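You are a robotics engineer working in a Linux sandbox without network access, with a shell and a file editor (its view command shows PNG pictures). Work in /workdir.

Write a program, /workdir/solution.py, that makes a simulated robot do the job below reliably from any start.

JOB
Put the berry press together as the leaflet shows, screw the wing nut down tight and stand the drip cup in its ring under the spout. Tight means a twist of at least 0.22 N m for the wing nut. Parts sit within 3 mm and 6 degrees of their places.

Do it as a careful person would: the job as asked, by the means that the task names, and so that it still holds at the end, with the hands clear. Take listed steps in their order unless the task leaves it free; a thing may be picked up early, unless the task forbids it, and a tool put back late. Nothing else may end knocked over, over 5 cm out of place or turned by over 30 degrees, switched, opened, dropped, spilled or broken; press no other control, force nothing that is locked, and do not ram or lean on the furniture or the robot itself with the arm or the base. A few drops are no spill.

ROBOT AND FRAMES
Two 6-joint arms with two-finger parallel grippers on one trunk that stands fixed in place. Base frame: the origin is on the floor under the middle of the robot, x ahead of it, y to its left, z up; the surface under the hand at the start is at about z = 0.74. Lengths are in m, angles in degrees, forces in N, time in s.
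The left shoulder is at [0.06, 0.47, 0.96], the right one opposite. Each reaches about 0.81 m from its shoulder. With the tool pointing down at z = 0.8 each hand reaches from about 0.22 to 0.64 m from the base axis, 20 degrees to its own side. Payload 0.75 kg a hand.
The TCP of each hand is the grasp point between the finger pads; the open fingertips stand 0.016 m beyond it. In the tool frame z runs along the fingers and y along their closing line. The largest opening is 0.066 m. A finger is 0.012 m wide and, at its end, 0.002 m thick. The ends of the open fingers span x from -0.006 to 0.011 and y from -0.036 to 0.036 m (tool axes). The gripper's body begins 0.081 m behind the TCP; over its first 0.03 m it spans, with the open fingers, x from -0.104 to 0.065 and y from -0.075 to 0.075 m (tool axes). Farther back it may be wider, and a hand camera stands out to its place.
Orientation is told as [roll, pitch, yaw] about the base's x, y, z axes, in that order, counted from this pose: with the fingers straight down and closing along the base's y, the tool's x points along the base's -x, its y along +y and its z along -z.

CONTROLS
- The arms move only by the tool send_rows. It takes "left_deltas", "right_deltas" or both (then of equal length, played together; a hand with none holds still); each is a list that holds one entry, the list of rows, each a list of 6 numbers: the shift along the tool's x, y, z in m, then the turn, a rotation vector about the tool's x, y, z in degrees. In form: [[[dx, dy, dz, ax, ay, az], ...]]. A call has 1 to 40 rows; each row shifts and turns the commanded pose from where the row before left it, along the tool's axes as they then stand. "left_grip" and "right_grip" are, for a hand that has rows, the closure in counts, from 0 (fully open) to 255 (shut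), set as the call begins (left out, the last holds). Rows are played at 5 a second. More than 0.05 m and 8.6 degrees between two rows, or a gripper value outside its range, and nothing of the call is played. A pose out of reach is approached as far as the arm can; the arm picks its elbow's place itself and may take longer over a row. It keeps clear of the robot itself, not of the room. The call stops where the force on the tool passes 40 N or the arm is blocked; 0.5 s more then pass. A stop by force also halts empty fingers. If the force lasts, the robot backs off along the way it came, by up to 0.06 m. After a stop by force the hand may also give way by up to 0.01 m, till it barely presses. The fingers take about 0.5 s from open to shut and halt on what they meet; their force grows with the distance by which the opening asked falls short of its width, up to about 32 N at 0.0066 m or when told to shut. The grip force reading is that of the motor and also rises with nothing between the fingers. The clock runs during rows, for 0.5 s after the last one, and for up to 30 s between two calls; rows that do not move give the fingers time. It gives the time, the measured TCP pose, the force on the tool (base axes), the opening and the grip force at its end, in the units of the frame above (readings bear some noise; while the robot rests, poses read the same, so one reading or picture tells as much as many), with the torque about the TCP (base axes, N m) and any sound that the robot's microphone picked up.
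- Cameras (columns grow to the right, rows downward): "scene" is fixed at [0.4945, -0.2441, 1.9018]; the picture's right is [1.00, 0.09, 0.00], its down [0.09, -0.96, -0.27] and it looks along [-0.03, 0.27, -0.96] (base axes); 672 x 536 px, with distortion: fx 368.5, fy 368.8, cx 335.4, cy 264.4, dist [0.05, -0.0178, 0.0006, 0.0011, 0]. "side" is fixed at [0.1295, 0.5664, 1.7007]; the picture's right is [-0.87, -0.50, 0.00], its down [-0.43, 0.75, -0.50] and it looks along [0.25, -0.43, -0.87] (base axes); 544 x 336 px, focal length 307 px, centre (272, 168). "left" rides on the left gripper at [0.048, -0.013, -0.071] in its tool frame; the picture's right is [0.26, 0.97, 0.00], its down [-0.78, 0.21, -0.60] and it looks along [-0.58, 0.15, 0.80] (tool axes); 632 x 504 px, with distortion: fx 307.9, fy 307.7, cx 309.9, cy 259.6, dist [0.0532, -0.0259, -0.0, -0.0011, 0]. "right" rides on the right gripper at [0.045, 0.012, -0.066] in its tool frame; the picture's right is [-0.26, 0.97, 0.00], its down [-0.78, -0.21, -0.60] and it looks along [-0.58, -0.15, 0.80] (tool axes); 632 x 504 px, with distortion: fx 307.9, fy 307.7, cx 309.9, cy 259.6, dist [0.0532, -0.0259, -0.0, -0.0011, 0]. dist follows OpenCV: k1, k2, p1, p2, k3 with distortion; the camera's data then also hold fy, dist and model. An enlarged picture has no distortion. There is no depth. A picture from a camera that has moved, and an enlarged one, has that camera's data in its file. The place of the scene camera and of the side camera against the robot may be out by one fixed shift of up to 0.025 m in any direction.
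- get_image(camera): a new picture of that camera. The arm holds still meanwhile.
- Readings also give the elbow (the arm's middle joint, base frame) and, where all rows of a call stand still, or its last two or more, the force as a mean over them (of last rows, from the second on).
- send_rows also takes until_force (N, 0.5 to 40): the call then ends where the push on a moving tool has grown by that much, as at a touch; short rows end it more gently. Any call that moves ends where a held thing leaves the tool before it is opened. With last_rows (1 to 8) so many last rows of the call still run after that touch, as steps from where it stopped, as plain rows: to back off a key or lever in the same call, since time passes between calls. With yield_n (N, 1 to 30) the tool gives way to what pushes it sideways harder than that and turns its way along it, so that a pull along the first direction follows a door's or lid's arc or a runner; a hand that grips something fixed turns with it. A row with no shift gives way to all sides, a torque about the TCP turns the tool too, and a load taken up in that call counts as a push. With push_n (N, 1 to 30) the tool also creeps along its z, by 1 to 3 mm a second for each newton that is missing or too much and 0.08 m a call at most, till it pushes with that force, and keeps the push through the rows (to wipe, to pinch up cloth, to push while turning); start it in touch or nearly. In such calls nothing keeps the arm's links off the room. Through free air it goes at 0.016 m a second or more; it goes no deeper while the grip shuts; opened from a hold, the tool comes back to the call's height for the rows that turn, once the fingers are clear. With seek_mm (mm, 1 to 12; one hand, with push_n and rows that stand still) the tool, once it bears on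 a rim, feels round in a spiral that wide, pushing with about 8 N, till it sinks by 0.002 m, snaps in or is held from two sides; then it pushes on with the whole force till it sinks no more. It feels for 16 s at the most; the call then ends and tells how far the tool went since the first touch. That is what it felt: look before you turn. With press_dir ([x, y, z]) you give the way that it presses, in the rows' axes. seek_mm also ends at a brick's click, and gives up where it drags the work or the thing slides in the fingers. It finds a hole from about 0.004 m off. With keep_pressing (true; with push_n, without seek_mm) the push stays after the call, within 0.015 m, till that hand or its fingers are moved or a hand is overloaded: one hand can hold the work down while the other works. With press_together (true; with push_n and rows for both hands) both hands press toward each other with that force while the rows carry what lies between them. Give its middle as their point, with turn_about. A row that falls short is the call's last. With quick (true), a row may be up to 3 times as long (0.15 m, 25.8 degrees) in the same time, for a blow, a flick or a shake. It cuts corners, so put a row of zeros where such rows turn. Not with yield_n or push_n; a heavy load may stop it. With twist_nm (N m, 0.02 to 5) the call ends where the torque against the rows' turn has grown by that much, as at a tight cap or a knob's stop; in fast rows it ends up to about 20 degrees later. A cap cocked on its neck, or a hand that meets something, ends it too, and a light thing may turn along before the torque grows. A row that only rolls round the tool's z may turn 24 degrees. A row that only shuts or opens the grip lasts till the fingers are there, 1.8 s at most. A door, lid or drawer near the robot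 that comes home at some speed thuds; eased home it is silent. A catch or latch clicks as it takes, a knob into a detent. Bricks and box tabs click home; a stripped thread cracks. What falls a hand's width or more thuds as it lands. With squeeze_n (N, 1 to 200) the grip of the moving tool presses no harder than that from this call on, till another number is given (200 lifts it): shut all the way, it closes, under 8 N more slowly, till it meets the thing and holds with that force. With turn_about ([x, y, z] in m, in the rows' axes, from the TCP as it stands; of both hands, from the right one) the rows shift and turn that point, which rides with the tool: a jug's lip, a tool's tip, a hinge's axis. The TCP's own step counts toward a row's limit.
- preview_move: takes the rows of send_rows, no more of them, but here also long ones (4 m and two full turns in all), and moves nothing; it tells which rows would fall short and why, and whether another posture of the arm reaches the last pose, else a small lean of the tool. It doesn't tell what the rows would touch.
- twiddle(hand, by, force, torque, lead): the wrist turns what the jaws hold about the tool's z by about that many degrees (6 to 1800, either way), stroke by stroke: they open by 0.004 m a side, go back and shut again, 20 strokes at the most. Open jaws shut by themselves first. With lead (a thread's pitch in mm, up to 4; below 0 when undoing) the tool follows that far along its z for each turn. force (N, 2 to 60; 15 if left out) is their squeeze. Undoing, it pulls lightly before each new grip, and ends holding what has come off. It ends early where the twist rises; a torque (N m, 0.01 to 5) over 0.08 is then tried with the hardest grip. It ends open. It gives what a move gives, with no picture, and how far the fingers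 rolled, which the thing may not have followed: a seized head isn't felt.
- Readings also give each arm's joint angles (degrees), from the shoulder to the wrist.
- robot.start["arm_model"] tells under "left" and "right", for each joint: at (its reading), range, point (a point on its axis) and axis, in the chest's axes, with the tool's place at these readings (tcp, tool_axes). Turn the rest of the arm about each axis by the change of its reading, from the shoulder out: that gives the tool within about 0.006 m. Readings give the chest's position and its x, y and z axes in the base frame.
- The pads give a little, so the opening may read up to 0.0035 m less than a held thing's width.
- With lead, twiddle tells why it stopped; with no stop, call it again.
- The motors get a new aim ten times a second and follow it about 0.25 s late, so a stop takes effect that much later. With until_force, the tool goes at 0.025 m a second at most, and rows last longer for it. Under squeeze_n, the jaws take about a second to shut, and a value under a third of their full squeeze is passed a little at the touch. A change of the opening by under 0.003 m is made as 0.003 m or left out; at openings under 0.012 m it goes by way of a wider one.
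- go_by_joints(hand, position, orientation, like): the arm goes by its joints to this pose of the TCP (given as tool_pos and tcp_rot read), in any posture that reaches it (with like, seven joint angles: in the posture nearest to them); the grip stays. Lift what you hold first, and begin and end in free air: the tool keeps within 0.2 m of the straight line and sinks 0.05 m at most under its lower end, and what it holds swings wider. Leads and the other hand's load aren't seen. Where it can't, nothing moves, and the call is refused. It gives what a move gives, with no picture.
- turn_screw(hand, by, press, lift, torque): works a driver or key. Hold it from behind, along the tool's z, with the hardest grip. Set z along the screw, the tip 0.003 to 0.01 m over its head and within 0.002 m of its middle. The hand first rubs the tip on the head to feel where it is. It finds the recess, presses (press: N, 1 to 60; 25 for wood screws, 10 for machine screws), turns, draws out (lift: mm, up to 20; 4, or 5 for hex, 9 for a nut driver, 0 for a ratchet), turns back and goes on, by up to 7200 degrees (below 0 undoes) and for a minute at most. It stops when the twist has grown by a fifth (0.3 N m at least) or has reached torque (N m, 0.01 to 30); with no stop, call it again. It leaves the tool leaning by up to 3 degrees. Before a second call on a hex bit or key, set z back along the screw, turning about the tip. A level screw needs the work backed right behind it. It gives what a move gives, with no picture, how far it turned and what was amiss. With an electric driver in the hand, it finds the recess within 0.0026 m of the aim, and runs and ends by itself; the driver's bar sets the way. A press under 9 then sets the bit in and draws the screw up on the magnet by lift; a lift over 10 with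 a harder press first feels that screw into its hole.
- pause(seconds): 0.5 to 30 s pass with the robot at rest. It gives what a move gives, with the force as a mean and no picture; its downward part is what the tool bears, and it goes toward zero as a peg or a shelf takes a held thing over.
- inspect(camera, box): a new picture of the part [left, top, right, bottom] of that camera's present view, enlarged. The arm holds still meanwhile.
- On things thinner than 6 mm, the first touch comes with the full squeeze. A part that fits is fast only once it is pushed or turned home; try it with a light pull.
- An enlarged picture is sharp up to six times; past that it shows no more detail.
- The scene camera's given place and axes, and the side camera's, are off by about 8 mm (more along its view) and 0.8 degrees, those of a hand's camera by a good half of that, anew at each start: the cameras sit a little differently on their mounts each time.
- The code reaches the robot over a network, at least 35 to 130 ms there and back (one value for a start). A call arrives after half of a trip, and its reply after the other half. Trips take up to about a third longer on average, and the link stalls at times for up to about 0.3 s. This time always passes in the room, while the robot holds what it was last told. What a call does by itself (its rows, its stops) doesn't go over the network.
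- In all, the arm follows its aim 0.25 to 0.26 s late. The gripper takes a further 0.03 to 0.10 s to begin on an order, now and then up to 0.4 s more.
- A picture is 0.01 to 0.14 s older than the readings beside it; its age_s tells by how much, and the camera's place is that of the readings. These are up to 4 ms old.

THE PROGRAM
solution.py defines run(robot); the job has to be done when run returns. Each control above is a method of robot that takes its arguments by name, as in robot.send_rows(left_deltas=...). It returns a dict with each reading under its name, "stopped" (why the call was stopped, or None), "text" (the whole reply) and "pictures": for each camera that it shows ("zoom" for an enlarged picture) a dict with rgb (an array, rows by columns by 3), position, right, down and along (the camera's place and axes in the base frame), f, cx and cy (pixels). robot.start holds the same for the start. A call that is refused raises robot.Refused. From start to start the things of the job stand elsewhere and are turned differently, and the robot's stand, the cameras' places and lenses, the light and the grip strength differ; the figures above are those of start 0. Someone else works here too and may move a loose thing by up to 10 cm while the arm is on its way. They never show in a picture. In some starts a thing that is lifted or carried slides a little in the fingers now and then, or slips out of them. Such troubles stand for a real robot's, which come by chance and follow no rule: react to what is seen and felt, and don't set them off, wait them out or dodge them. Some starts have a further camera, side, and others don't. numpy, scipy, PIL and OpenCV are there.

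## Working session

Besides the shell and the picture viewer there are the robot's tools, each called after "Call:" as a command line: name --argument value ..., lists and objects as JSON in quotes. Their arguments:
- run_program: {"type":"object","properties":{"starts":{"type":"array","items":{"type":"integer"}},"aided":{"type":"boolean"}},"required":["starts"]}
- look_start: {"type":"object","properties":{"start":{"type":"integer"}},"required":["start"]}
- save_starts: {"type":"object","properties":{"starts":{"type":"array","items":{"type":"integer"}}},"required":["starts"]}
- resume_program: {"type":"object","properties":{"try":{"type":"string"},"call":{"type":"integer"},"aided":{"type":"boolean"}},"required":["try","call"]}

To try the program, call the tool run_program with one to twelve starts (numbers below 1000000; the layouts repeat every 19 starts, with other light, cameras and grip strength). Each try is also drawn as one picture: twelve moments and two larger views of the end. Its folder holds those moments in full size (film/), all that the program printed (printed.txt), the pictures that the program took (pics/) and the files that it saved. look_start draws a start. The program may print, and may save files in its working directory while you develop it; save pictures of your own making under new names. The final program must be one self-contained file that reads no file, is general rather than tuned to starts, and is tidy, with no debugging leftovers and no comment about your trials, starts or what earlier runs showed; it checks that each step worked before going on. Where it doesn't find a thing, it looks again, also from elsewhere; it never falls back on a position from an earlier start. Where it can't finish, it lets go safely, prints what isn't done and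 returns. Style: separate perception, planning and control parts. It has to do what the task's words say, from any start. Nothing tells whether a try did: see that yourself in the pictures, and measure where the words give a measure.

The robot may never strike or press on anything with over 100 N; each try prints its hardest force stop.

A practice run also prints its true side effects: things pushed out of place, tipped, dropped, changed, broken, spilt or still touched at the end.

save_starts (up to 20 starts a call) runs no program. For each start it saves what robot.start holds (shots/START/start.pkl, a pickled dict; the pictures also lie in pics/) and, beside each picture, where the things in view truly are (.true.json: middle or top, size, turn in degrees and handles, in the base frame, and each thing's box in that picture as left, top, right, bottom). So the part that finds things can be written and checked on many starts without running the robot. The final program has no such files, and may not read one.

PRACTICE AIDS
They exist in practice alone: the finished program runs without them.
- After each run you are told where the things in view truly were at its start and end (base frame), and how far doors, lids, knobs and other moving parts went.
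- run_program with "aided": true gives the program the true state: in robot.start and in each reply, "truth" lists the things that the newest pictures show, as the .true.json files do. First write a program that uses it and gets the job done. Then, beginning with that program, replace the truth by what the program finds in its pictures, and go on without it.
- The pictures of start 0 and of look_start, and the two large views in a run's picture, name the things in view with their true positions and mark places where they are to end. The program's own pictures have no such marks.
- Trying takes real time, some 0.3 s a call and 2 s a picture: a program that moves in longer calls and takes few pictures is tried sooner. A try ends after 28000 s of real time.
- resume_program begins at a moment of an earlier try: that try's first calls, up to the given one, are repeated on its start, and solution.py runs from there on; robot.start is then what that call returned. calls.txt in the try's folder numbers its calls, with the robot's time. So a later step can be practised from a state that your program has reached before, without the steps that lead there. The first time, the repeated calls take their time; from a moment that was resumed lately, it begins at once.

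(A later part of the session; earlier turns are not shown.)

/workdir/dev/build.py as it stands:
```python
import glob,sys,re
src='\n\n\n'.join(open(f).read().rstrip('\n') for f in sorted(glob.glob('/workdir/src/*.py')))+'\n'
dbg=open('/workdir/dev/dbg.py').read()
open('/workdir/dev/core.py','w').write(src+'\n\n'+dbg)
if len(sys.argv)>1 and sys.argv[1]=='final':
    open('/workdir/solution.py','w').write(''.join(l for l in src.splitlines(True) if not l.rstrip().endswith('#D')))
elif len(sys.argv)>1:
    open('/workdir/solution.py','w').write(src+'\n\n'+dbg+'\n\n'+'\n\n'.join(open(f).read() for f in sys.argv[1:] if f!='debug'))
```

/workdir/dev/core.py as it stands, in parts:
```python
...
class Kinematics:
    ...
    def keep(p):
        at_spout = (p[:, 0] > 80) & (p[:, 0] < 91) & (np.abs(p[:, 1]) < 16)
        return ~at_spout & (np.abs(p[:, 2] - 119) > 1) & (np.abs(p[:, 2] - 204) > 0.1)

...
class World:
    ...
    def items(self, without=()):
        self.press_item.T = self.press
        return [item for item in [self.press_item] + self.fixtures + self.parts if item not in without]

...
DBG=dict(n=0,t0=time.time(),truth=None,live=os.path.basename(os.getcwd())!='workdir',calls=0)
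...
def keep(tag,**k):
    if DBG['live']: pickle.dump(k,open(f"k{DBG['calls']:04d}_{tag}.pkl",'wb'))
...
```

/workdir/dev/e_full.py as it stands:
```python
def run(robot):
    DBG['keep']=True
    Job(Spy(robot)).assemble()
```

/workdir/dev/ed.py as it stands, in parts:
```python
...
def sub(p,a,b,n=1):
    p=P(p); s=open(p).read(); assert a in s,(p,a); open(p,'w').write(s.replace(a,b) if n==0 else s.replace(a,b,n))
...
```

```bash
cd /workdir; cat src/00_head.py src/20_models.py src/36_world.py src/38_eyes.py src/40_goals.py
```

```text
"""Assembles the berry press with two arms.

The program has four parts: geometry and part models, perception (model fitting in the
pictures), planning (grasps, reach, clearance, regrasps) and control (arm motion and the
steps of the leaflet). Lengths are in metres, angles in radians unless a name says degrees.
"""
import copy
import functools
import itertools
import math

import cv2
import numpy as np
from numpy.lib.stride_tricks import sliding_window_view
from scipy.linalg import block_diag
from scipy.optimize import linprog
from scipy.spatial import ConvexHull
from scipy.spatial.transform import Rotation

cv2.setNumThreads(1)

MM = 0.001
DEG = math.pi / 180
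X, Y, Z = np.eye(3)
TABLE_Z = 0.74
HANDS = ("left", "right")


class Trouble(Exception):
    """A step did not work out; the caller looks again and retries or gives up."""


class Lost(Trouble):
    """A part is not where it was thought to be."""
# ======================================================================================
# Models of the press, its parts and the gripper (sizes in mm, as the cameras see them)
# ======================================================================================

# The press frame lies on the table under the spindle, with x toward the spout.
POCKET_RADIUS, POCKET_TOP, DISH_FLOOR = 55 * MM, 88.3 * MM, 74 * MM
SPINDLE_TOP, RING_X, BOARD_TOP = 206.4 * MM, 132.8 * MM, 18 * MM
SHOULDER = 60 * MM  # the height on a stave at which the hoop rests


def press_shape():
    red = [tube(85.5, 89.6, 79.3, 93)] + [box((88, 111.3), ys, (72.1, 85.8)) for ys in ((11.2, 13.8), (-13.8, -11.2))]
    for k in range(8):
        red += [box(xs, ys, (73, 88.3), k * math.pi / 4)
                for xs, ys in (((44.65, 47.75), (-19.3, 19.3)), ((62.25, 65.35), (-19.3, 19.3)),
                               ((47.75, 62.25), (16.2, 19.3)), ((47.75, 62.25), (-19.3, -16.2)))]
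    steel = [tube(0, 7.9, 119, 204), tube(0, 6.5, 202, 206.4), tube(28.1, 31.6, 17.8, 22.8, 132.8)]
    hidden = [tube(0, 85.5, 70, 74), tube(0, 8, 74, 120), box((80, 111), (-11, 11), (71, 73))]

    def keep(p):
        at_spout = (p[:, 0] > 80) & (p[:, 0] < 91) & (np.abs(p[:, 1]) < 16)
        return ~at_spout & (np.abs(p[:, 2] - 119) > 1) & (np.abs(p[:, 2] - 204) > 0.1)

    return Shape({"red": red, "steel": steel, "wood": [box((-95.9, 178.8), (-104, 104), (0, 17.8))], None: hidden},
                 4 * MM, keep)


PRESS = press_shape()
PRESS_BULK = Shape({None: [box((-96, 179), (-104, 104), (0, 18)), tube(0, 66, 18, 70), tube(0, 89, 68, 74),
                           tube(85, 90, 70, 93), tube(44.5, 68, 70, 88), box((85, 112), (-14, 14), (70, 86)),
                           tube(0, 8, 70, 206), tube(28, 31.6, 18, 23, 132.8)]})
RACK = Shape({"tray": [box((-127.5, 127.5), (-160.7, 160.7), (0, 8))]
              + [box((-75.3, 75.3), (y - 4, y + 4), (8, 18)) for y in (43.7, 113.5)]
              + [box((x - 20.6, x + 20.6), (y - 11.8, y + 11.8), (8, 20))
                 for x in (-93.4, -31.1, 31.1, 93.4) for y in (-55.7, -125.9)]}, 6 * MM)
TRAY = Shape({"tray": [box((-124.7, 124.7), (-160.9, 160.9), (0, 8))], None: [tube(0, 13, 8, 16, 87, 5)]}, 6 * MM)
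LEAFLET = Shape({"paper": [Block(np.array([(x, y + back, z) for x in (-210, 210) for y, z in ((0, 1), (150, 261))
                                           for back in (0, 4)]) * MM)],
                 None: [box((-210, 210), (4, 190), (0, 3))]}, 8 * MM, lambda p: p[:, 2] < 130)


def stave_shape():
    def block(*levels):
        return Block(np.array([(x * a, y * b, z) for a, b, z in levels for x in (-1, 1) for y in (-1, 1)]) * MM)
    return Shape({"wood": [block((6, 15, 0), (7, 16, 1.1), (7, 16, 60)),
                           block((3.05, 16, 59), (3.05, 16, 75), (1.05, 14, 78))]}, 2 * MM)


def barred(colour, ring, xs, half_width, zs):
    """A ring with two opposite bars along x."""
    bars = [box(np.multiply(xs, side), (-half_width, half_width), zs) for side in (-1, 1)]
    return Shape({colour: [ring] + bars}, 2.5 * MM)


class Kind:
    """A sort of part. Its frame lies in the middle of its foot, with z up as it is built in.

    pinches lists where the finger pads may take it: (point in mm, closing direction in
    degrees or None for any, width in mm, extra cost). fold is its symmetry about z, 0 if round.
    """

    def __init__(self, name, count, fold, shape, pinches, leans=()):
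        self.name, self.count, self.fold, self.shape, self.pinches = name, count, fold, shape, pinches
        self.turns = np.array([upright((0, 0, 0), yaw * DEG) for yaw in range(0, 360, 180 if fold else 15)])
        self.postures = [[turn(Z * yaw * DEG) for yaw in (range(0, 180, 12) if fold else [0])]]
        self.postures += [[turn(Z * yaw * DEG) @ turn(lean * DEG) for yaw in range(0, 360, 12)] for lean in leans]
        self.height = shape.corners[:, 2].max()
        self.radius = np.hypot(*shape.corners[:, :2].T).max()
        self.colour = shape.colours[0]
        self.points = np.vstack([shape.corners] + [solid.edges(9 * MM)[:, :3] for solid in shape.solids])


SIEVE = Kind("sieve disc", 1, 0, Shape({"steel": [tube(0, 42, 2.9, 3), tube(8.4, 13, 2.95, 22)]}, 2.5 * MM),
             [((0, 0, 15), None, 26, 0)])
STAVE = Kind("stave", 8, 2, stave_shape(),
             [((0, 0, 52), 0, 14, 0), ((0, 0, 36), 0, 14, 0.3), ((0, 0, 72), 0, 6, 0.6),
              ((0, 0, 50), 90, 32, 1.0), ((0, 0, 32), 90, 32, 1.3)],
             leans=(90 * Y, 70 * Y, 50 * Y, 90 * X, 68 * X))
HOOP = Kind("hoop", 1, 2, barred("steel", tube(60.8, 64.5, 0, 13.6), (63, 87.7), 5.8, (1, 12.8)),
            [((77, 0, 8), 90, 12, 0), ((-77, 0, 8), 90, 12, 0)])
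LUGS = Shape({"steel": HOOP.shape.solids[1:]}, 2.5 * MM, lambda p: np.abs(p[:, 0]) > 66)
PLATE = Kind("press plate", 1, 0, Shape({"wood": [tube(0, 44, 0, 14), tube(8.5, 17, 13, 60)]}, 2.5 * MM),
             [((0, 0, 50), None, 34, 0)])
SPACER = Kind("spacer block", 2, 0, Shape({"brown": [tube(9, 25, 0, 11)]}, 2 * MM), [((0, 0, 8.5), None, 50, 0)])
WASHER = Kind("thrust washer", 1, 0, Shape({"brass": [tube(8.8, 18, 0, 8)]}, 2 * MM), [((0, 0, 7), None, 36, 0)])
NUT = Kind("wing nut", 1, 2, barred("black", tube(8.4, 16, 0, 24), (14, 45), 5.1, (7.7, 22.5)),
           [((0, 0, 15), 90, 32, 0)])
CUP = Kind("drip cup", 1, 0, Shape({"pale": [tube(23.8, 27, 1.8, 33.5), tube(0, 25, 0, 3)]}, 2.5 * MM),
           [((0, 0, 24), None, 54, 0)])
KINDS = (SIEVE, STAVE, HOOP, PLATE, SPACER, WASHER, NUT, CUP)

# The gripper, in the tool frame. PAD is the middle of the patch that holds a part.
PAD = np.array([3.5, 0, 9]) * MM
FULL_OPENING = 66 * MM


def finger_blocks(opening, side):
    """The wedge at the end of a finger and the thick part behind it."""
    def block(*levels):
        return Block(np.array([(x, side * (opening / MM / 2 + y), z) for xs, ys, z in levels
                               for x in xs for y in ys]) * MM)
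    knee = ((-19.9, 18.9), (5.1, 24.5), -36)
    return block(((-1.2, 8.5), (0, 1.7), 16), knee), block(knee, ((-27, 29), (6, 26.5), -44), ((-27, 29), (7, 26.5), -74))


@functools.lru_cache(maxsize=64)
def fingers(opening_mm):
    """Both fingers at an opening, for finding them in a picture and for what they hide."""
    wedges, stems = zip(*(finger_blocks(opening_mm * MM, side) for side in (-1, 1)))
    return Shape({"black": list(wedges), None: list(stems)}, 1.5 * MM, lambda p: p[:, 2] > -22)


@functools.lru_cache(maxsize=256)
def hand_balls(opening_mm):
    """Balls that stand for the whole hand in clearance checks: middles and radii."""
    def lattice(xs, ys, zs, radius):
        return [(*point, radius) for point in itertools.product(xs, ys, zs)]

    balls = []
    for z in (16, 12, 7, 1, -6, -14, -23, -33, -44, -56, -68):
        x0, x1, y0, y1 = (np.interp(-z, (-16, 36, 46, 74), values) for values in
                          ((-1.2, -19.9, -27, -27), (8.5, 18.9, 28, 28), (0, 5.1, 6, 7), (1.7, 24.5, 26, 26)))
        radius = (16 - z) * 0.05
        ys = np.linspace(y0 + radius / 2, y1 - radius / 2, 2 if z > -10 else 3) + opening_mm / 2
        balls += lattice(np.linspace(x0 + radius / 2, x1 - radius / 2, 3 if z > -10 else 5), [*ys, *-ys], [z], radius)
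    balls += lattice((-11, 11), np.linspace(-66, 66, 10), (-88,), 18)
    balls += lattice((-22, 22), (-12, 12), (-100, -122), 20)
    balls += lattice((34, 53), (-12, 12), (-82,), 17)
    balls += lattice((-58, -78, -98), (-12, 12), (-122,), 26)
    balls += lattice((0,), (0,), (-150, -175, -200), 42)
    balls = np.array(balls) * MM
    return balls[:, :3], balls[:, 3]
class Item:
    """A thing on the table: a fixture, or a part if it has a kind.

    A placed part is built in. A fresh one has been measured from close by.
    """

    def __init__(self, shape, T, kind=None):
        self.shape, self.T, self.kind = shape, T, kind
        self.placed = False
        self.fresh = False

    @property
    def middle(self):
        return apply(self.T, self.shape.middle)

    def distance(self, points):
        return self.shape.distance(apply(inverse(self.T), points))


class World:
    """What is known of the things on the table."""

    def __init__(self, calibration):
        self.calibration = calibration
        self.fixtures, self.parts = [], []
        self.press_item = Item(PRESS_BULK, calibration.press)

    @property
    def press(self):
        return self.calibration.press

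    def items(self, without=()):
        self.press_item.T = self.press
        return [item for item in [self.press_item] + self.fixtures + self.parts if item not in without]

    def sights(self, without=()):
        """Shapes and poses of what may hide something."""
        return [(item.shape, item.T) for item in self.items(without)]

    def ground(self, points, slabs_only=False):
        """Height of the table, or of a low fixture on it, under each point."""
        levels = TABLE_Z + np.arange(0.5, 22) * MM
        probes = np.repeat(np.array(points, float)[..., None, :], len(levels), axis=-2)
        probes[..., 2] = levels
        inside = np.any([solid.distance(apply(inverse(item.T), probes)) < 0 for item in self.items(self.parts)
                         for solid in item.shape.solids[:1 if slabs_only else None]], axis=0)
        return TABLE_Z + (inside * np.arange(1, len(levels) + 1)).max(-1) * MM

    def rest(self, kind, T, eye):
        """The pose moved along the line of sight onto the ground, and tipped as the ground demands."""
        for _ in range(2):
            points, middle = apply(T, kind.points), apply(T, kind.shape.middle)
            if kind is STAVE or kind is WASHER:
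                lowest = points[points[:, 2] < points[:, 2].min() + 3 * MM]
                gaps = lowest[:, 2] - np.percentile(self.ground(lowest, kind is STAVE), 65 if kind is STAVE else 95)
            else:
                gaps, arms = points[:, 2] - self.ground(points), np.c_[np.ones(len(points)), (points - middle)[:, :2]]
                plane = linprog([1, 0, 0], -arms, gaps, bounds=[(None, None), (-0.4, 0.4), (-0.4, 0.4)]).x
                T, gaps = turned_about(T, middle, [plane[2], -plane[1], 0]), gaps + arms[:, 1:] @ plane[1:]
            T = shifted(T, (middle - eye) / (eye[2] - middle[2]) * gaps.min())
        return T

    def misfit(self, kind, T):
        """How far a part that rests on the table or a slab seems to float over it, by errors of measuring."""
        points = apply(T, kind.points)
        lowest = points[points[:, 2] < points[:, 2].min() + 3 * MM]
        gap = lowest[:, 2].min() - np.percentile(self.ground(lowest, slabs_only=True), 65)
        return gap if abs(gap) < 5 * MM else 0.0

    def props_up(self, kind, T):
        """Whether anything stands near enough to the raised part of a leaning body to bear it."""
        points = apply(T, kind.points)
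        points = points[points[:, 2] > points[:, 2].min() + 7 * MM]
        return any(item.distance(points).min() < 6 * MM for item in self.items())
class Eyes:
    """Takes pictures and keeps the world up to date."""

    def __init__(self, robot):
        self.robot, self.world = robot, None
        self.tints = {hand: white_point(robot.start["pictures"][hand]["rgb"]) for hand in HANDS}
        self.scene_used = None

    def overhead(self):
        """A sharp view of the whole table, joined from enlarged pictures of the scene camera."""
        wide = self.robot.get_image(camera="scene")["pictures"]["scene"]
        whole = View(wide, 1)
        pixels = whole.project(np.array(list(itertools.product((0.18, 0.84), (-0.8, 0.8), (TABLE_Z, TABLE_Z + 0.08)))))
        full = np.array([whole.width, whole.height])
        size = full // 3.5
        low, high = np.clip(pixels.min(0), 0, full - size), np.clip(pixels.max(0), size, full)
        counts = np.ceil((high - low - 8) / (size - 8)).astype(int)
        corners = itertools.product(*(np.linspace(low[k], high[k] - size[k], counts[k]) for k in range(2)))
        tiles = [self.robot.inspect(camera="scene", box=[int(value) for value in (*corner, *(corner + size))])
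                 ["pictures"]["zoom"] for corner in np.floor(list(corners))]
        picture = overhead_picture(wide, tiles)
        return View(picture, white_point(picture["rgb"][250:750, 400:1700]))

    def survey(self):
        """Finds the press and the fixtures at first, and every time the parts that are not yet in place."""
        view = self.overhead()
        if self.world is None:
            calibration = find_press(view)
            if calibration is None:
                raise Trouble("the press is not to be seen")
            self.world = World(calibration)
        if not self.world.fixtures:
            find_fixtures(view, self.world)
        view.T = self.world.calibration.scene
        self.world.parts = [part for part in self.world.parts if part.placed]
        detect_all(view, self.world)
        self.scene_used = view.T
        snap("survey", view, [(item.shape, item.T) for item in self.world.fixtures + self.world.parts])  #D

    def settle_survey(self):
        """Moves what the survey found by what has since been learnt of the scene camera's place."""
        change = self.world.calibration.scene @ inverse(self.scene_used)
        for item in self.world.fixtures + self.world.parts:
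            shift = apply(change, item.T[:3, 3]) - item.T[:3, 3]
            item.T = moved(item.T, np.r_[shift[:2], 0, 0, 0, heading(change)])

    def hand_view(self, arm):
        picture = arm.picture()
        return View(picture, exposed_white(picture["rgb"], self.tints[arm.name]), arm.pose @ arm.camera)

    def hiding(self, arm, without=()):
        """What may hide something from a hand's camera."""
        own = [(fingers(round(arm.opening / MM)), arm.pose)]
        if arm.held is not None and arm.held not in without:
            own.append((arm.held.shape, arm.pose @ inverse(arm.grasp)))
        return own + self.world.sights([*without, arm.held])

    def learn_mount(self, arm, views):
        """Corrects the place of a hand's camera by the outline of the open fingers, which are dark in all views."""
        level = np.clip(np.max([view.rgb.mean(2) for view in views], axis=0), 0.33, 0.75) - 0.25
        view = copy.copy(views[0])
        view.rgb, view.T = np.dstack([level] * 3), arm.given_camera
        cov = spread_about(np.eye(4), view.eye, spread((5 * MM, 5 * MM, 8 * MM), 0.5 * DEG, view.T[:3, :3]))
        shape, fit = fingers(round(arm.opening / MM)), Fit(np.eye(4), cov)
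        for reach in (30, 30, 12):
            fit = refine(view, shape, np.eye(4), cov, start=fit.T, reach=reach)
        log("mount", arm.name, round(fit.quality, 2), rs(step_between(np.eye(4), fit.T)))  #D
        if fit.quality > 0.6:
            arm.camera = inverse(fit.T) @ arm.given_camera

    def see_press(self, arm, view, radius=0.0):
        """The press as it appears to this arm now."""
        T, others = self.world.press, self.hiding(arm, [self.world.press_item])
        cov, start = self.world.calibration.doubt(arm, T), T
        if radius:
            for _, start in slide_search(view, PRESS, [T], radius, others, resolution=400):
                start = refine(view, PRESS, T, cov, others, start, reach=25).T
        fit = refine(view, PRESS, T, cov, others, start)
        log("press", round(fit.quality, 2), round(fit.seen, 2), rs(step_between(T, fit.T)), r1(fit.sigma()[:3], d=2))  #D
        return fit

    def calibrate(self, arm, view):
        """Learns the arm's errors from a look at the press."""
        view.T = arm.pose @ arm.camera
        fit = self.see_press(arm, view, 45 * MM)
        snap("calibrate", view, [(PRESS, fit.T)], self.hiding(arm, [self.world.press_item]))  #D
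        if fit.quality > 0.5:
            self.world.calibration.learn(arm, fit, self.world.press)
        return fit.quality > 0.5

    def see_item(self, arm, view, item, hops=9):
        """The best fit of a thing on the table near where it is thought to be."""
        others, guesses = self.hiding(arm, [item]), [item.T]
        if item.fresh:
            shift, slope, radius = 1.5 * MM, 0.5 * DEG + min(2 * DEG, 0.3 * angle_between(item.T[:3, 2], Z)), 6 * MM
        else:
            shift, slope, radius = 4 * MM, 0.5 * DEG + min(6 * DEG, 0.5 * angle_between(item.T[:3, 2], Z)), 26 * MM
            guesses += self.other_leans(item)
        fits = []
        for guess in guesses:
            own = spread_about(guess, apply(guess, item.shape.middle), spread(shift, (slope, slope, 4 * DEG)))
            cov = self.world.calibration.doubt(arm, guess, own)
            for _, start in slide_search(view, item.shape, [guess], radius, others, resolution=600):
                fits.append(thorough_fit(view, item.shape, guess, cov, others, start, 6 * MM * view.scale(item.middle), hops))
        return max(fits, key=lambda fit: fit.merit, default=Fit(item.T, None))

    def other_leans(self, item):
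        """Poses that the scene camera can hardly tell from the one it gave."""
        up, eye = item.T[:3, 2], self.world.calibration.scene[:3, 3]
        lean = angle_between(up, Z)
        if item.kind is None or lean < 8 * DEG:
            return []
        leans = np.array([45, 60, 75, 90]) * DEG if lean > 30 * DEG else [0.0]
        return [self.world.rest(item.kind, turned_about(item.T, item.middle, unit(np.cross(Z, up)) * (other - lean)), eye)
                for other in leans]

    def see_part(self, arm, part, neighbours=False):
        """Measures a loose part from close by, and if asked the things round it."""
        view = self.hand_view(arm)
        keep("part", view=view, pose=arm.pose, T=part.T, kind=part.kind.name, truth=DBG["truth"]) if DBG.get("keep") else 0  #D
        fit = self.see_item(arm, view, part)
        log("see", part.kind.name, round(fit.quality, 2), round(fit.seen, 2), rs(step_between(part.T, fit.T)))  #D
        snap(f"see {fit.quality:.2f}", view, [(part.shape, fit.T)], self.hiding(arm, [part]))  #D
        if fit.merit < 0.45:
            raise Lost(f"the {part.kind.name} is not where it was")
        part.T, part.fresh = fit.T, True
        for item in self.world.fixtures + self.world.parts if neighbours else ():
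            if item is not part and not item.placed and item.distance(part.middle[None])[0] < 90 * MM:
                fit = self.see_item(arm, view, item, hops=1)
                if fit.quality > 0.6 and fit.seen > (0.5 if item.kind else 0.2):
                    item.T = fit.T

    def see_held(self, arm, view, slipped=False):
        """Measures how the part sits in the fingers; tells how well the picture bears that out."""
        part, T = arm.held, arm.pose @ inverse(arm.grasp)
        others, fits = self.hiding(arm, [part]), []
        for shift, swing, handicap in ((1.5 * MM, 2 * DEG, 0.0), (5 * MM, 9 * DEG, 0.0 if slipped else 0.05)):
            own = spread((shift, 0.7 * MM, shift), (1.5 * DEG, swing, 1.5 * DEG), arm.pose[:3, :3])
            fits.append(thorough_fit(view, part.shape, T, spread_about(T, apply(arm.pose, PAD), own), others))
            fits[-1].merit -= handicap
        fit = max(fits, key=lambda fit: fit.merit)
        log("held", fits.index(fit), round(fit.quality, 2), round(fit.support, 2), rs(step_between(inverse(arm.grasp), inverse(arm.pose) @ fit.T)), r1(fit.sigma()[:3], d=2))  #D
        if fit.quality > 0.45:
            arm.grasp = inverse(fit.T) @ arm.pose
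        return fit.quality > 0.45

    def check_seated(self, arm, part):
        """Checks from close by that a part which has been let go sits in its place in the press."""
        view = self.hand_view(arm)
        press = self.see_press(arm, view)
        seat = press.T @ inverse(self.world.press) @ part.T
        fit = thorough_fit(view, part.shape, seat, spread(2 * MM, 2 * DEG), self.hiding(arm, [part]), hops=6)
        log("seated", round(fit.quality, 2), round(fit.seen, 2), rs(step_between(seat, fit.T)))  #D
        check_truth(None, part, "seated")  #D
        snap("seated", view, [(PRESS, press.T), (part.shape, fit.T)], self.hiding(arm, [part, self.world.press_item]))  #D
# ======================================================================================
# Planning: where the parts go
# ======================================================================================

class Goal:
    """A place for a part: its seat, and the height over the seat at which it first meets a rim.

    way lists poses from free air to the seat; aside shifts the first, for a seat under something.
    """

    def __init__(self, name, kind, seat, entry=0.0, aside=(0, 0, 0), hover=22 * MM):
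        self.name, self.kind, self.seat, self.entry = name, kind, seat, entry
        self.aside = np.asarray(aside, float)
        self.rises = [self.aside + Z * (entry + hover), Z * (entry + 7 * MM), Z * entry / 2, Z * 0]
        self.turns, self.in_press, self.part = kind.turns, name is not None, None


def leaflet_goals(press):
    """The steps of the leaflet, in order. The goals within one step may be met in any order."""
    def on_spindle(name, kind, height):
        return Goal(name, kind, press @ upright((0, 0, height)), SPINDLE_TOP - height)

    pockets = [press @ upright((0, 0, 0), k * math.pi / 4) @ upright((POCKET_RADIUS, 0, DISH_FLOOR)) for k in range(8)]
    pockets = [Goal(f"stave {k + 1}", STAVE, seat, POCKET_TOP - DISH_FLOOR, 10 * MM * seat[:3, 0])
               for k, seat in enumerate(pockets)]
    nut = Goal("wing nut", NUT, press @ upright((0, 0, SPINDLE_TOP)))
    nut.turns = WASHER.turns
    hub = DISH_FLOOR + SIEVE.height
    stack = hub + PLATE.height + 11 * MM * np.arange(3)
    return [[on_spindle("sieve disc", SIEVE, DISH_FLOOR)],
            pockets,
            [Goal("hoop", HOOP, press @ upright((0, 0, DISH_FLOOR + SHOULDER)), STAVE.height - SHOULDER,
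                  hover=SPINDLE_TOP - DISH_FLOOR - STAVE.height + 15 * MM)],
            [on_spindle("press plate", PLATE, hub)],
            [on_spindle("lower spacer block", SPACER, stack[0])],
            [on_spindle("upper spacer block", SPACER, stack[1])],
            [on_spindle("thrust washer", WASHER, stack[2])],
            [nut],
            [Goal("drip cup", CUP, press @ upright((RING_X, 0, BOARD_TOP)), 5 * MM, press[:3, 0] * 22 * MM, 25 * MM)]]
```

```bash
cd /workdir; cat src/42_planner.py src/15_kinematics.py
```

```text
# ======================================================================================
# Planning: grasps, reach and clearance
# ======================================================================================

TRUNK = Item(Shape({None: [box((-300, 175), (-620, 620), (500, 838))]}), np.eye(4))
APPROACH = 40 * MM
GAPS = np.array([11, 7.5, 4.5]) * MM
NEVER = np.inf


class Grasps:
    """The ways to hold a kind of part: poses of the tool in the part's frame, widths and costs."""

    def __init__(self, kind):
        rows = []
        for point, closing, width, cost in kind.pinches:
            across = turn(Z * (closing or 0) * DEG) @ X
            for tilt in np.arange(-130, 131, 10) * DEG if kind is STAVE else np.arange(-60, 61, 10) * DEG:
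                ahead = turn(across * tilt) @ -Z
                R, pad = np.c_[np.cross(across, ahead), across, ahead], np.array(point) * MM
                pad[2] = max(pad[2], (1.6 + 7 * math.cos(tilt) + 5 * abs(math.sin(tilt))) * MM)
                if kind is STAVE and closing and abs(tilt) > 25 * DEG:
                    pad[0] = -3 * MM * np.sign(ahead[0])
                rows.append((frame(pad - R @ PAD, R), width * MM, cost))
        self.tools, self.widths, self.costs = map(np.array, zip(*rows))


grasps_of = functools.lru_cache(maxsize=None)(Grasps)


def posture_cost(kin, tools):
    """How awkward it is for an arm to take these poses; NEVER where it cannot."""
    q = kin.solve(tools)
    fold, roll, pitch = (q[..., 2] - kin.bend) / DEG, np.abs(q[..., 3]) / DEG, q[..., 4] / DEG
    able = (kin.margin(q) > 4 * DEG) & (fold > 20) & (fold < 138) & (roll < 125) & (pitch > 14)
    cost = (np.maximum(50 - fold, 0) / 28) ** 2 + (np.maximum(35 - pitch, 0) / 25) ** 2 + 0.3 * (roll / 90) ** 2
    return np.where(able, cost, NEVER)


def raised(tools, vector):
    tools = np.array(tools)
    tools[..., :3, 3] += vector
    return tools


def backed(tools, distance):
    return raised(tools, -distance * np.asarray(tools)[..., :3, 2])


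def clearance(points, radii, items, floor=TABLE_Z, enough=40 * MM):
    """The least gap between the balls and the items or the table, for each row of balls."""
    gaps = np.minimum(points[..., 2] - radii - floor, enough)
    radii = np.broadcast_to(radii, gaps.shape)
    for item in items:
        near = np.linalg.norm(points - item.middle, axis=-1) < item.shape.radius + radii + enough
        if near.any():
            gaps[near] = np.minimum(gaps[near], item.distance(points[near]) - radii[near])
    return gaps.min(-1)


def hand_at(tools, opening):
    """The hand's balls at each of the poses."""
    middles, radii = hand_balls(round(min(opening, FULL_OPENING) / MM))
    return np.array([apply(T, middles) for T in tools]), radii


def crowding(tools, opening, items):
    """Cost of the hand's nearness to things at the poses. It may come close to what is under the fingertips."""
    points, radii = hand_at(tools, opening)
    if clearance(points, radii, items, enough=8 * MM).min() < 0.4 * MM:
        return NEVER
    gap = clearance(points + 4.5 * MM * Z, radii, items, enough=8 * MM).min()
    return NEVER if gap < 1.2 * MM else (max(5 * MM - gap, 0) / (3 * MM)) ** 2


class Options:
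    """What it costs an arm to hold a part at each of some poses, with each grasp.

    Reach is reckoned at once; check(tool, width, pose index) adds the cost of crowding on demand.
    """

    def __init__(self, kin, kind, poses, rises, check):
        self.grasps, self.poses, self.check, self.details = grasps_of(kind), np.array(poses), check, {}
        self.tools = self.poses[None] @ self.grasps.tools[:, None]
        lean = np.arccos(np.clip(-self.tools[..., 2, 2], -1, 1)) / DEG
        upside = self.tools[..., 2, 0] < 0
        stages = [raised(self.tools, rise) for rise in rises] + [backed(self.tools, APPROACH)]
        self.cost = (np.max([posture_cost(kin, tools) for tools in stages], axis=0)
                     + np.where(lean < 73, (lean / 50) ** 2 * np.where(upside, 1.2, 0.7), NEVER))

    def confirm(self, g):
        """Checks the cheapest pose for a grasp; tells whether that had been done before."""
        k = self.cost[g].argmin()
        if (g, k) in self.details:
            return True
        extra, self.details[g, k] = self.check(self.tools[g, k], self.grasps.widths[g], k)
        self.cost[g, k] += extra
        return False

    def checked_costs(self):
        """The least cost for each grasp, with its own cost."""
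        for g in range(len(self.cost)):
            while self.cost[g].min() < NEVER and not self.confirm(g):
                pass
        return self.cost.min(1) + self.grasps.costs


class Move:
    """One arm takes a part and sets it down at a goal."""

    def __init__(self, hand, part, goal, g, take, put):
        i, k = take.cost[g].argmin(), put.cost[g].argmin()
        self.hand, self.part, self.goal, self.index = hand, part, goal, k
        self.cost = take.cost[g, i] + put.cost[g, k] + take.grasps.costs[g]
        self.grasp, self.width = take.grasps.tools[g], take.grasps.widths[g]
        self.hold = inverse(part.T) @ take.tools[g, i]
        self.seat = put.poses[k]
        (self.opening, self.lift), self.release = take.details[g, i], put.details[g, k]


class Planner:
    def __init__(self, world, kinematics):
        self.world, self.kinematics = world, kinematics

    def obstacles(self, without=()):
        return self.world.items(without) + [TRUNK]

    def widest_opening(self, tools, width, items, gaps):
        """Cost and opening of the fingers for coming to a part or leaving it."""
        choices = [(crowding(tools, width + 2 * gap, items) + 0.35 * k, min(width + 2 * gap, FULL_OPENING))
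                   for k, gap in enumerate(gaps)]
        return min(choices)

    def take_options(self, hand, part, T=None):
        """The options for picking a part up where it is, or where it would be at T."""
        kin, body = self.kinematics[hand], Item(part.shape, part.T if T is None else T, part.kind)
        others = self.obstacles([part])
        level = self.world.misfit(part.kind, body.T) * Z
        body.T = shifted(body.T, -level)
        points = apply(body.T, part.kind.points)
        touching = min(clearance(points, 0.0, others), 1 * MM) - 1 * MM
        outward = unit((body.middle - self.world.press[:3, 3]) * [1, 1, 0])

        def check(tool, width, _):
            tool = shifted(tool, -level)
            cost, opening = self.widest_opening([backed(tool, APPROACH * s) for s in (0, 0.3, 0.65, 1)], width,
                                                others + [body], GAPS)
            for extra, first in enumerate((12 * MM * Z, -25 * MM * tool[:3, 2], 30 * MM * outward + 6 * MM * Z)):
                lift = [first, first + 25 * MM * Z, first + 55 * MM * Z]
                tools = [shifted(tool, step) for step in lift]
                if (cost < NEVER and posture_cost(kin, np.array(tools)).max() < NEVER
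                        and clearance(points + np.array([first / 2] + lift)[:, None], 0.0, others).min() > touching
                        and crowding(tools, width, others) < NEVER):
                    return cost + 0.5 * extra, (opening, lift)
            return NEVER, None

        return Options(kin, part.kind, shifted(body.T, level) @ part.kind.turns, [0 * Z, 60 * MM * Z], check)

    def put_options(self, hand, part, goals, extra=()):
        """The options for setting a part down at any of the goals, which differ only in their seats."""
        others = self.obstacles([part]) + list(extra)
        seats, rises = [goal.seat @ T for goal in goals for T in goal.turns], goals[0].rises

        def check(tool, width, k):
            going = crowding([shifted(tool, rise) for rise in rises], width, others)
            if going == NEVER:
                return NEVER, None
            cost, opening = self.widest_opening([backed(tool, APPROACH * s) for s in (0, 0.3, 0.65, 1)], width,
                                                others + [Item(part.shape, seats[k])], GAPS[1:])
            return max(going, cost), opening

        return Options(self.kinematics[hand], part.kind, seats, rises, check)

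    @staticmethod
    def cheapest(pairs):
        """Of entries (hand, part, goal, take options, put options), the cheapest move, or None."""
        while pairs:
            totals = np.array([take.cost.min(1) + put.cost.min(1) + take.grasps.costs for *_, take, put in pairs])
            k, g = np.unravel_index(totals.argmin(), totals.shape)
            if totals[k, g] == NEVER:
                break
            hand, part, goal, take, put = pairs[k]
            if put.confirm(g) and take.confirm(g):
                return Move(hand, part, goal, g, take, put)
        return None

    def hardest_first(self, goals):
        """Sorts the goals of one step so that those come first which their neighbours would hinder most."""
        def hardship(goal):
            sample = Item(goal.kind.shape, goal.seat, goal.kind)
            neighbours = [Item(other.kind.shape, other.seat) for other in goals if other is not goal]
            alone, among = (min(self.put_options(hand, sample, [goal], extra).checked_costs().min() for hand in HANDS)
                            for extra in ((), neighbours))
            return min(among, 6) + alone

        return sorted(goals, key=hardship, reverse=True) if len(goals) > 1 else goals

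    def plan(self, parts, goal, hands=HANDS, near=None):
        """The cheapest move that brings one of the parts to the goal, or nearer to it by way of a free spot.

        Grasps that are turned like the tool's pose near are preferred.
        """
        puts = {hand: self.put_options(hand, parts[0], [goal]) for hand in HANDS}
        takes = {(hand, part): self.take_options(hand, part) for hand in hands for part in parts}
        for take in takes.values() if near is not None else ():
            take.cost += 0.5 * np.minimum(np.linalg.norm(take.tools[..., :3, :3] - near[:3, :3], axis=(-1, -2)), 1)
        direct = self.cheapest([(hand, part, goal, take, puts[hand]) for (hand, part), take in takes.items()])
        if direct is not None and direct.cost < 4.5:
            return direct
        relay = self.relay(takes, puts)
        return min((move for move in (direct, relay) if move is not None), key=lambda move: move.cost, default=None)

    def relay(self, takes, puts):
        """The cheapest move to a free spot, counting the move onward from there."""
        (_, sample), *_ = takes
        kind, onward = sample.kind, NEVER
        yaws = np.arange(0, 180, 22.5) * DEG if kind.fold else [0.0]
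        spots = [Goal(None, kind, upright(place, yaw), hover=45 * MM)
                 for place in self.free_places(kind, [sample] if len(takes) <= 2 else []) for yaw in yaws]
        if not spots:
            return None
        for hand, put in puts.items():
            again = self.put_options(hand, sample, spots).cost + put.checked_costs()[:, None]
            onward = np.minimum(onward, again.min(0).reshape(len(spots), -1).min(1))
        firsts = {hand: self.put_options(hand, sample, spots) for hand, _ in takes}
        count = len(kind.turns)
        for first in firsts.values():
            first.cost += np.repeat(onward, count) + 1.5
        for _ in range(12):
            move = self.cheapest([(hand, part, None, take, firsts[hand]) for (hand, part), take in takes.items()])
            if move is None:
                break
            move.goal = spots[move.index // count]
            if self.cheapest([(hand, move.part, None, self.take_options(hand, move.part, move.goal.seat), put)
                              for hand, put in puts.items()]):
                return move
            for first in firsts.values():
                first.cost.reshape(len(first.cost), len(spots), count)[:, move.index // count] = NEVER
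        return None

    def free_places(self, kind, without):
        """Level places for a part with room round it, within the ground that the things on the table span."""
        corners = np.vstack([apply(item.T, item.shape.solids[0].corners)[:, :2]
                             for item in self.world.items(self.world.parts) if item.shape is not LEAFLET])
        sides = ConvexHull(corners).equations
        grid = np.array([(x, y, TABLE_Z) for x in np.arange(0.24, 0.66, 0.02) for y in np.arange(-0.45, 0.451, 0.025)])
        grid = grid[(grid[:, :2] @ sides[:, :2].T + sides[:, 2]).max(1) < -5 * MM]
        grid[:, 2] = self.world.ground(grid, slabs_only=True)
        ring = np.array([[math.cos(a), math.sin(a), 0] for a in np.arange(12) * math.pi / 6])
        reach = kind.radius + 8 * MM
        level = np.ptp(self.world.ground(grid[:, None] + np.vstack([reach * ring, 0.5 * reach * ring])), axis=1) == 0
        column = np.array([kind.radius * ring + Z * z for z in np.arange(24, 110, 12) * MM]).reshape(-1, 3)
        roomy = clearance(grid[:, None] + column, 0.0, self.obstacles(without)) > 22 * MM
        low = [item for item in self.world.parts if item not in without]
        return grid[level & roomy & (clearance(grid[:, None] + kind.radius * ring + 4 * MM * Z, 0.0, low, 0) > 22 * MM)]

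    def route(self, arm, target):
        """Joint vectors that take an arm to the target's, high over the table and clear of everything."""
        start, items = arm.aimed_q, self.obstacles([arm.held])
        middles, radii = hand_balls(round(arm.opening / MM))
        if arm.held is not None:
            carried = apply(inverse(arm.grasp), arm.held.kind.points[::2])
            middles, radii = np.vstack([middles, carried]), np.r_[radii, np.full(len(carried), 2 * MM)]
        radii = np.r_[radii, np.full(3, 45 * MM)]

        def slack(path):
            count = np.ceil(np.abs(np.diff(path, axis=0)).max(1) / (3 * DEG)).astype(int) + 1
            chains = [arm.kin.chain(q) for a, b, n in zip(path, path[1:], count) for q in np.linspace(a, b, n)]
            points = np.array([np.vstack([apply(T, middles), np.linspace(joints[2], joints[3], 4)[1:]])
                               for T, joints, _ in chains])
            gaps = clearance(points, radii, items, TABLE_Z + 75 * MM, 30 * MM)
            way = np.r_[0, np.cumsum(np.linalg.norm(np.diff(points[:, 0], axis=0), axis=1))]
            needed = np.minimum(gaps[0] + 0.2 * way, gaps[-1] + 0.2 * (way[-1] - way)) - 2 * MM
            return (gaps - np.minimum(needed, 25 * MM)).min()

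        lifts = np.array([(0, up, fold, 0, 0, 0) for up, fold in ((0, 0), (-9, 0), (-20, 10), (-22, 0), (-42, 22))]) * DEG
        paths = [np.array([start, start + a, target + b, target]) for a in lifts for b in lifts]
        paths = sorted((path for path in paths if arm.kin.margin(path[1:3]).min() > 0 and path[1:3, 2].max() < 152 * DEG),
                       key=lambda path: np.abs(np.diff(path[:, :3], axis=0)).max(1).sum())
        rated = []
        for path in paths:
            rated.append((slack(path), path))
            if rated[-1][0] >= 0:
                break
        worst, path = max(rated, key=lambda pair: pair[0], default=(-NEVER, None))
        if worst < -12 * MM:
            raise Trouble(f"there is no clear way for the {arm.name} arm")
        return path[1:]

    def vantages(self, arm, point, distance, margin):
        """Poses of the tool, with their costs, from which its camera looks at a point."""
        cameras = []
        for slope, azimuth, roll in itertools.product((12, 28, 44), range(0, 360, 30), range(0, 360, 30)):
            R = turn(Z * azimuth * DEG) @ turn(Y * slope * DEG) @ turn(Z * roll * DEG) @ TOOL_DOWN
            cameras.append(frame(point - distance * R[:, 2], R @ turn(-X * 14 * DEG)))
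        tools = np.array(cameras) @ inverse(arm.camera)
        costs = posture_cost(arm.kin, tools)
        for k in np.flatnonzero(costs < NEVER):
            if clearance(*hand_at(tools[k:k + 1], arm.opening), self.obstacles(), TABLE_Z + 50 * MM, margin)[0] < margin:
                costs[k] = NEVER
        return tools[costs < NEVER], costs[costs < NEVER]

    def new_vantage(self, arm, point, distance, visited):
        """Joint angles for a look at a point, as unlike the visited ones as can be."""
        tools, costs = self.vantages(arm, point, distance, 50 * MM)
        if not len(tools):
            raise Trouble(f"the {arm.name} hand cannot get a view")
        joints = arm.kin.solve(tools)
        novelty = [np.linalg.norm(np.minimum(np.abs(joints - q), 60 * DEG), axis=1) for q in visited]
        return joints[np.argmin(costs - (1.5 * np.min(novelty, axis=0) if visited else -np.abs(joints[:, 5])))]
TOOL_DOWN = np.diag([-1.0, 1.0, -1.0])
JOINT_READINGS = [0, 1, 3, 4, 5, 6]


def tool_frame(position, degrees):
    return frame(position, Rotation.from_euler("xyz", degrees, degrees=True).as_matrix() @ TOOL_DOWN)


class Kinematics:
    """Closed-form kinematics of one arm, measured from the robot's arm model.

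    All joint angles are counted so that both arms have the same formulas.
    """

    def __init__(self, model, chest):
        points, axes = np.array(model["point"]), np.array(model["axis"])
        side = np.sign(axes[0, 2])
        self.signs = np.array([side, 1, 1, side, 1, side])
        self.shoulder = points[1] + np.round(chest, 3)
        upper, lower = points[3] - points[1], points[5] - points[3]
        self.upper, self.lower = np.linalg.norm(upper), np.linalg.norm(lower)
        self.hand = np.linalg.norm(np.array(model["tcp"]) - points[5])
        self.bend = self.joints(model["at"])[2] - angle_between(upper, lower)
        limits = np.sort(np.array(model["range"])[JOINT_READINGS] * self.signs[:, None], axis=1) * DEG
        self.low, self.high = limits[:, 0].copy(), limits[:, 1].copy()
        self.low[2], self.low[4] = self.bend + 8 * DEG, 8 * DEG

    def joints(self, reading):
        return np.array(reading, float)[JOINT_READINGS] * self.signs * DEG

    def chain(self, q):
        """Tool pose, with a point on each joint's axis and the axes."""
        R = turn(Z * q[0])
        elbow = self.shoulder + R @ [math.sin(q[1] + self.bend), 0, math.cos(q[1] + self.bend)] * self.upper
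        forearm = R @ turn(Y * (q[1] + q[2]))
        wrist = elbow + forearm[:, 2] * self.lower
        rolled = forearm @ turn(Z * q[3])
        tool = rolled @ turn(Y * q[4]) @ turn(Z * q[5])
        points = np.array([self.shoulder, self.shoulder, elbow, wrist, wrist, wrist])
        axes = np.array([Z, R[:, 1], R[:, 1], forearm[:, 2], rolled[:, 1], tool[:, 2]])
        return frame(wrist + tool[:, 2] * self.hand, tool), points, axes

    def forward(self, q):
        return self.chain(q)[0]

    def jacobian(self, q):
        T, points, axes = self.chain(q)
        return np.c_[np.cross(axes, T[:3, 3] - points), axes].T

    def solve(self, T):
        """Joint angles (elbow up) for one pose or a stack; nan where the wrist is out of reach."""
        offset = T[..., :3, 3] - T[..., :3, 2] * self.hand - self.shoulder
        swing = np.arctan2(offset[..., 1], offset[..., 0])
        out, span = np.hypot(offset[..., 0], offset[..., 1]), np.linalg.norm(offset, axis=-1)
        cosine = (span ** 2 - self.upper ** 2 - self.lower ** 2) / (2 * self.upper * self.lower)
        fold = np.arccos(np.where(np.abs(cosine) <= 1, cosine, np.nan))
        lean = np.arctan2(out, offset[..., 2]) - np.arctan2(self.lower * np.sin(fold),
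                                                             self.upper + self.lower * np.cos(fold))
        cs, ss, cp, sp = np.cos(swing), np.sin(swing), np.cos(lean + fold), np.sin(lean + fold)
        forearm = np.stack([np.stack([cs * cp, ss * cp, -sp], -1), np.stack([-ss, cs, 0 * cs], -1),
                            np.stack([cs * sp, ss * sp, cp], -1)], -2)
        W = forearm @ T[..., :3, :3]
        return np.stack([swing, lean - self.bend, fold + self.bend, np.arctan2(W[..., 1, 2], W[..., 0, 2]),
                         np.arccos(np.clip(W[..., 2, 2], -1, 1)), np.arctan2(W[..., 2, 1], -W[..., 2, 0])], -1)

    def margin(self, q):
        """Least distance of any joint from its limit; -1 for a pose out of reach."""
        return np.nan_to_num(np.minimum(q - self.low, self.high - q).min(-1), nan=-1.0)
```

```bash
cd /workdir; cat dev/ed.py; cat src/30_vision.py | head -150; python3 - <<'E'
import sys; sys.path.insert(0,'dev')
from ed import *
sub('38','''keep("part", view=view, pose=arm.pose,''','''keep("part", raw=view.raw, pic={k:x for k,x in DBG['pic'].items() if k!='rgb'}, VT=view.T, tint=self.tints[arm.name], opening=arm.opening, pose=arm.pose,''')
E
python3 dev/build.py dev/e_full.py
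```

```text
import glob
def P(p): return p if '/' in p else glob.glob(f'/workdir/src/{p}*')[0]
def sub(p,a,b,n=1):
    p=P(p); s=open(p).read(); assert a in s,(p,a); open(p,'w').write(s.replace(a,b) if n==0 else s.replace(a,b,n))
def cut(p,a,b,new):
    p=P(p); s=open(p).read(); i=s.index(a); j=s.index(b,i+1) if b else len(s); open(p,'w').write(s[:i]+new+s[j:])
# ======================================================================================
# Perception: pictures and model fitting
# ======================================================================================

# Colour classes after white balance: ranges of log(R/G), log(G/B) and of the brightness
# relative to the table top. The first two are corrected for the paling of bright colours.
COLOURS = {
    "red": ((0.50, 3.0), (-0.6, 0.7), (0.02, 1.4)),
    "wood": ((0.215, 0.50), (0.325, 0.85), (0.18, 2.2)),
    "tray": ((0.12, 0.26), (0.16, 0.35), (0.25, 1.2)),
    "brown": ((0.235, 0.65), (0.04, 0.37), (0.08, 1.0)),
    "brass": ((0.15, 0.70), (0.80, 4.0), (0.12, 2.0)),
    "pale": ((-0.10, 0.11), (-0.10, 0.20), (0.40, 3.0)),
    "paper": ((-0.10, 0.11), (-0.06, 0.20), (1.15, 3.0)),
    "steel": ((-0.12, 0.30), (-0.12, 0.30), (0.20, 3.0)),
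    "black": ((-0.11, 0.13), (-0.11, 0.15), (0.0, 0.52)),
}
ORIENTATIONS = 8


def white_point(rgb):
    """Colour of the grey table top in a picture."""
    pixels = rgb[::3, ::3].reshape(-1, 3).astype(float) + 1
    tint, level = np.diff(np.log(pixels), axis=1), pixels.mean(1)
    middle, lit = np.zeros(2), level > 0.42 * np.percentile(level, 97)
    for width in (0.2, 0.12, 0.07, 0.05):
        grey = lit & (np.abs(tint - middle).max(1) < width)
        if grey.sum() < 50:
            return np.full(3, np.percentile(level, 75))
        middle = np.median(tint[grey], axis=0)
    colour = np.exp(np.r_[0, np.cumsum(middle)])
    return colour / colour.mean() * np.percentile(level[grey], 40)


def exposed_white(rgb, tint):
    """The table's colour in a picture of a camera whose tint is known but whose exposure varies."""
    pixels = rgb[::3, ::3].reshape(-1, 3) / (tint / tint.mean()) + 1
    level = pixels.mean(1)
    grey = (np.abs(np.diff(np.log(pixels), axis=1)).max(1) < 0.06) & (level > 0.9 * level.mean())
    white = np.percentile(level[grey], 40) if grey.mean() > 0.03 else 1.55 * level.mean()
    return tint / tint.mean() * white


def colour_match(rgb, name):
    """How well white-balanced colours fit a class, from 0 to 1."""
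    log, level = np.log(rgb + 0.03), (rgb[..., 0] + rgb[..., 1] + rgb[..., 2]) / 3
    gain = 0.7 + 0.55 * level
    values = (gain * (log[..., 0] - log[..., 1]), gain * (log[..., 1] - log[..., 2]), level)
    match = 1.0
    for value, (low, high), soft in zip(values, COLOURS[name], (0.05, 0.07, 0.08)):
        match = match * np.clip(np.minimum(value - low, high - value) / soft + 0.5, 0, 1)
    return match


class View:
    """One picture with its camera. T takes the camera's axes to the base frame."""

    def __init__(self, picture, white, T=None, blur=0.7):
        self.raw = picture["rgb"]
        self.height, self.width = self.raw.shape[:2]
        self.rgb = cv2.GaussianBlur(self.raw.astype(np.float32) / np.float32(white), (0, 0), blur)
        self.focal = np.array([picture["f"], picture.get("fy", picture["f"])], float)
        self.centre = np.array([picture["cx"], picture["cy"]], float) - 0.5
        self.dist = np.array(picture.get("dist", np.zeros(5)), float)
        self.T = camera_frame(picture) if T is None else T
        self.usable = np.ones((self.height, self.width), bool)
        self._maps = {}

    @property
    def eye(self):
        return self.T[:3, 3]

    def depth(self, points):
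        return (points - self.eye) @ self.T[:3, 2]

    def project(self, points):
        local = (np.asarray(points) - self.eye) @ self.T[:3, :3]
        depth = np.maximum(local[..., 2], 1e-4)
        x, y = local[..., 0] / depth, local[..., 1] / depth
        k1, k2, p1, p2, k3 = self.dist
        r2 = np.minimum(x * x + y * y, 2.2)
        gain = 1 + r2 * (k1 + r2 * (k2 + r2 * k3))
        bent = np.stack([x * gain + 2 * p1 * x * y + p2 * (r2 + 2 * x * x),
                         y * gain + 2 * p2 * x * y + p1 * (r2 + 2 * y * y)], -1)
        return bent * self.focal + self.centre

    def rays(self, pixels):
        flat = (np.reshape(pixels, (-1, 1, 2)) - self.centre) / self.focal
        flat = cv2.undistortPoints(flat, np.eye(3), self.dist)[:, 0]
        return unit(np.c_[flat, np.ones(len(flat))] @ self.T[:3, :3].T)

    def at_height(self, pixels, z):
        rays = self.rays(pixels)
        return self.eye + rays * ((z - self.eye[2]) / np.minimum(rays[:, 2], -1e-3))[:, None]

    def scale(self, point):
        """Pixels per metre at a point."""
        return self.focal[0] / max(self.depth(point), 0.01)

    def shows(self, pixels, margin=2):
        u, v = np.rint(np.clip(np.moveaxis(pixels, -1, 0), -1e5, 1e5)).astype(int)
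        inside = (u >= margin) & (v >= margin) & (u < self.width - margin) & (v < self.height - margin)
        return inside & self.usable[np.clip(v, 0, self.height - 1), np.clip(u, 0, self.width - 1)]

    def sample(self, image, pixels):
        return cv2.remap(image, np.float32(pixels), None, cv2.INTER_LINEAR, borderMode=cv2.BORDER_REPLICATE)

    def window(self, point, half, resolution):
        """A small square view that looks straight at a point, and its pixels' places in this one."""
        R = turn_between(self.T[:3, 2], point - self.eye) @ self.T[:3, :3]
        size, focal = 2 * half + 1, resolution * np.linalg.norm(point - self.eye)
        line = (np.arange(2 * size) - size + 0.5) / (2 * focal)
        points = self.eye + np.dstack([*np.meshgrid(line, line), np.ones((2 * size, 2 * size))]) @ R.T
        pixels = np.float32(self.project(points))
        rgb, pixels = (cv2.resize(image, (size, size), interpolation=cv2.INTER_AREA)
                       for image in (self.sample(self.rgb, pixels), pixels))
        window = View(dict(rgb=rgb, f=focal, cx=size / 2, cy=size / 2), 1, frame(self.eye, R), blur=0.4)
        window.usable = self.shows(pixels)
        return window, pixels

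    def outline(self, shape, T):
        """Mask of the pixels that the hulls of a shape's solids cover."""
        mask = np.zeros((self.height, self.width), np.uint8)
        for solid in shape.solids:
            corners = apply(T, solid.corners)
            if self.depth(corners).min() > 0.01:
                cv2.fillConvexPoly(mask, cv2.convexHull(np.int32(self.project(corners).round())), 1)
        return mask > 0

    def colour_map(self, name):
        if name not in self._maps:
            self._maps[name] = colour_match(self.rgb, name).astype(np.float32)
        return self._maps[name]

    def edge_maps(self):
        """For each edge direction, how near each pixel is to such an edge (0 to 1)."""
        if "edges" not in self._maps:
            level = self.rgb.mean(2) + 0.08
            mix = np.float32([[1 / 3, 1 / 3, 1 / 3], [1, -1, 0], [0, 1, -1]])
            channels = self.rgb @ mix.T
            gx, gy = (cv2.Sobel(channels, cv2.CV_32F, i, 1 - i) / (4 * level[..., None]) for i in (1, 0))
            xx, xy, yy = (gx * gx).sum(2), (gx * gy).sum(2), (gy * gy).sum(2)
            size = np.sqrt(np.hypot(xx - yy, 2 * xy))
            strength = np.clip((size - 0.03) / (size + 0.05), 0, 1) * self.usable
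            direction = np.arctan2(2 * xy, xx - yy)
            self._maps["edges"] = np.stack([
                cv2.GaussianBlur(strength * np.maximum(np.cos(direction - k * 2 * math.pi / ORIENTATIONS), 0) ** 2,
                                 (0, 0), 1.0) for k in range(ORIENTATIONS)]).astype(np.float32)
        return self._maps["edges"]
```

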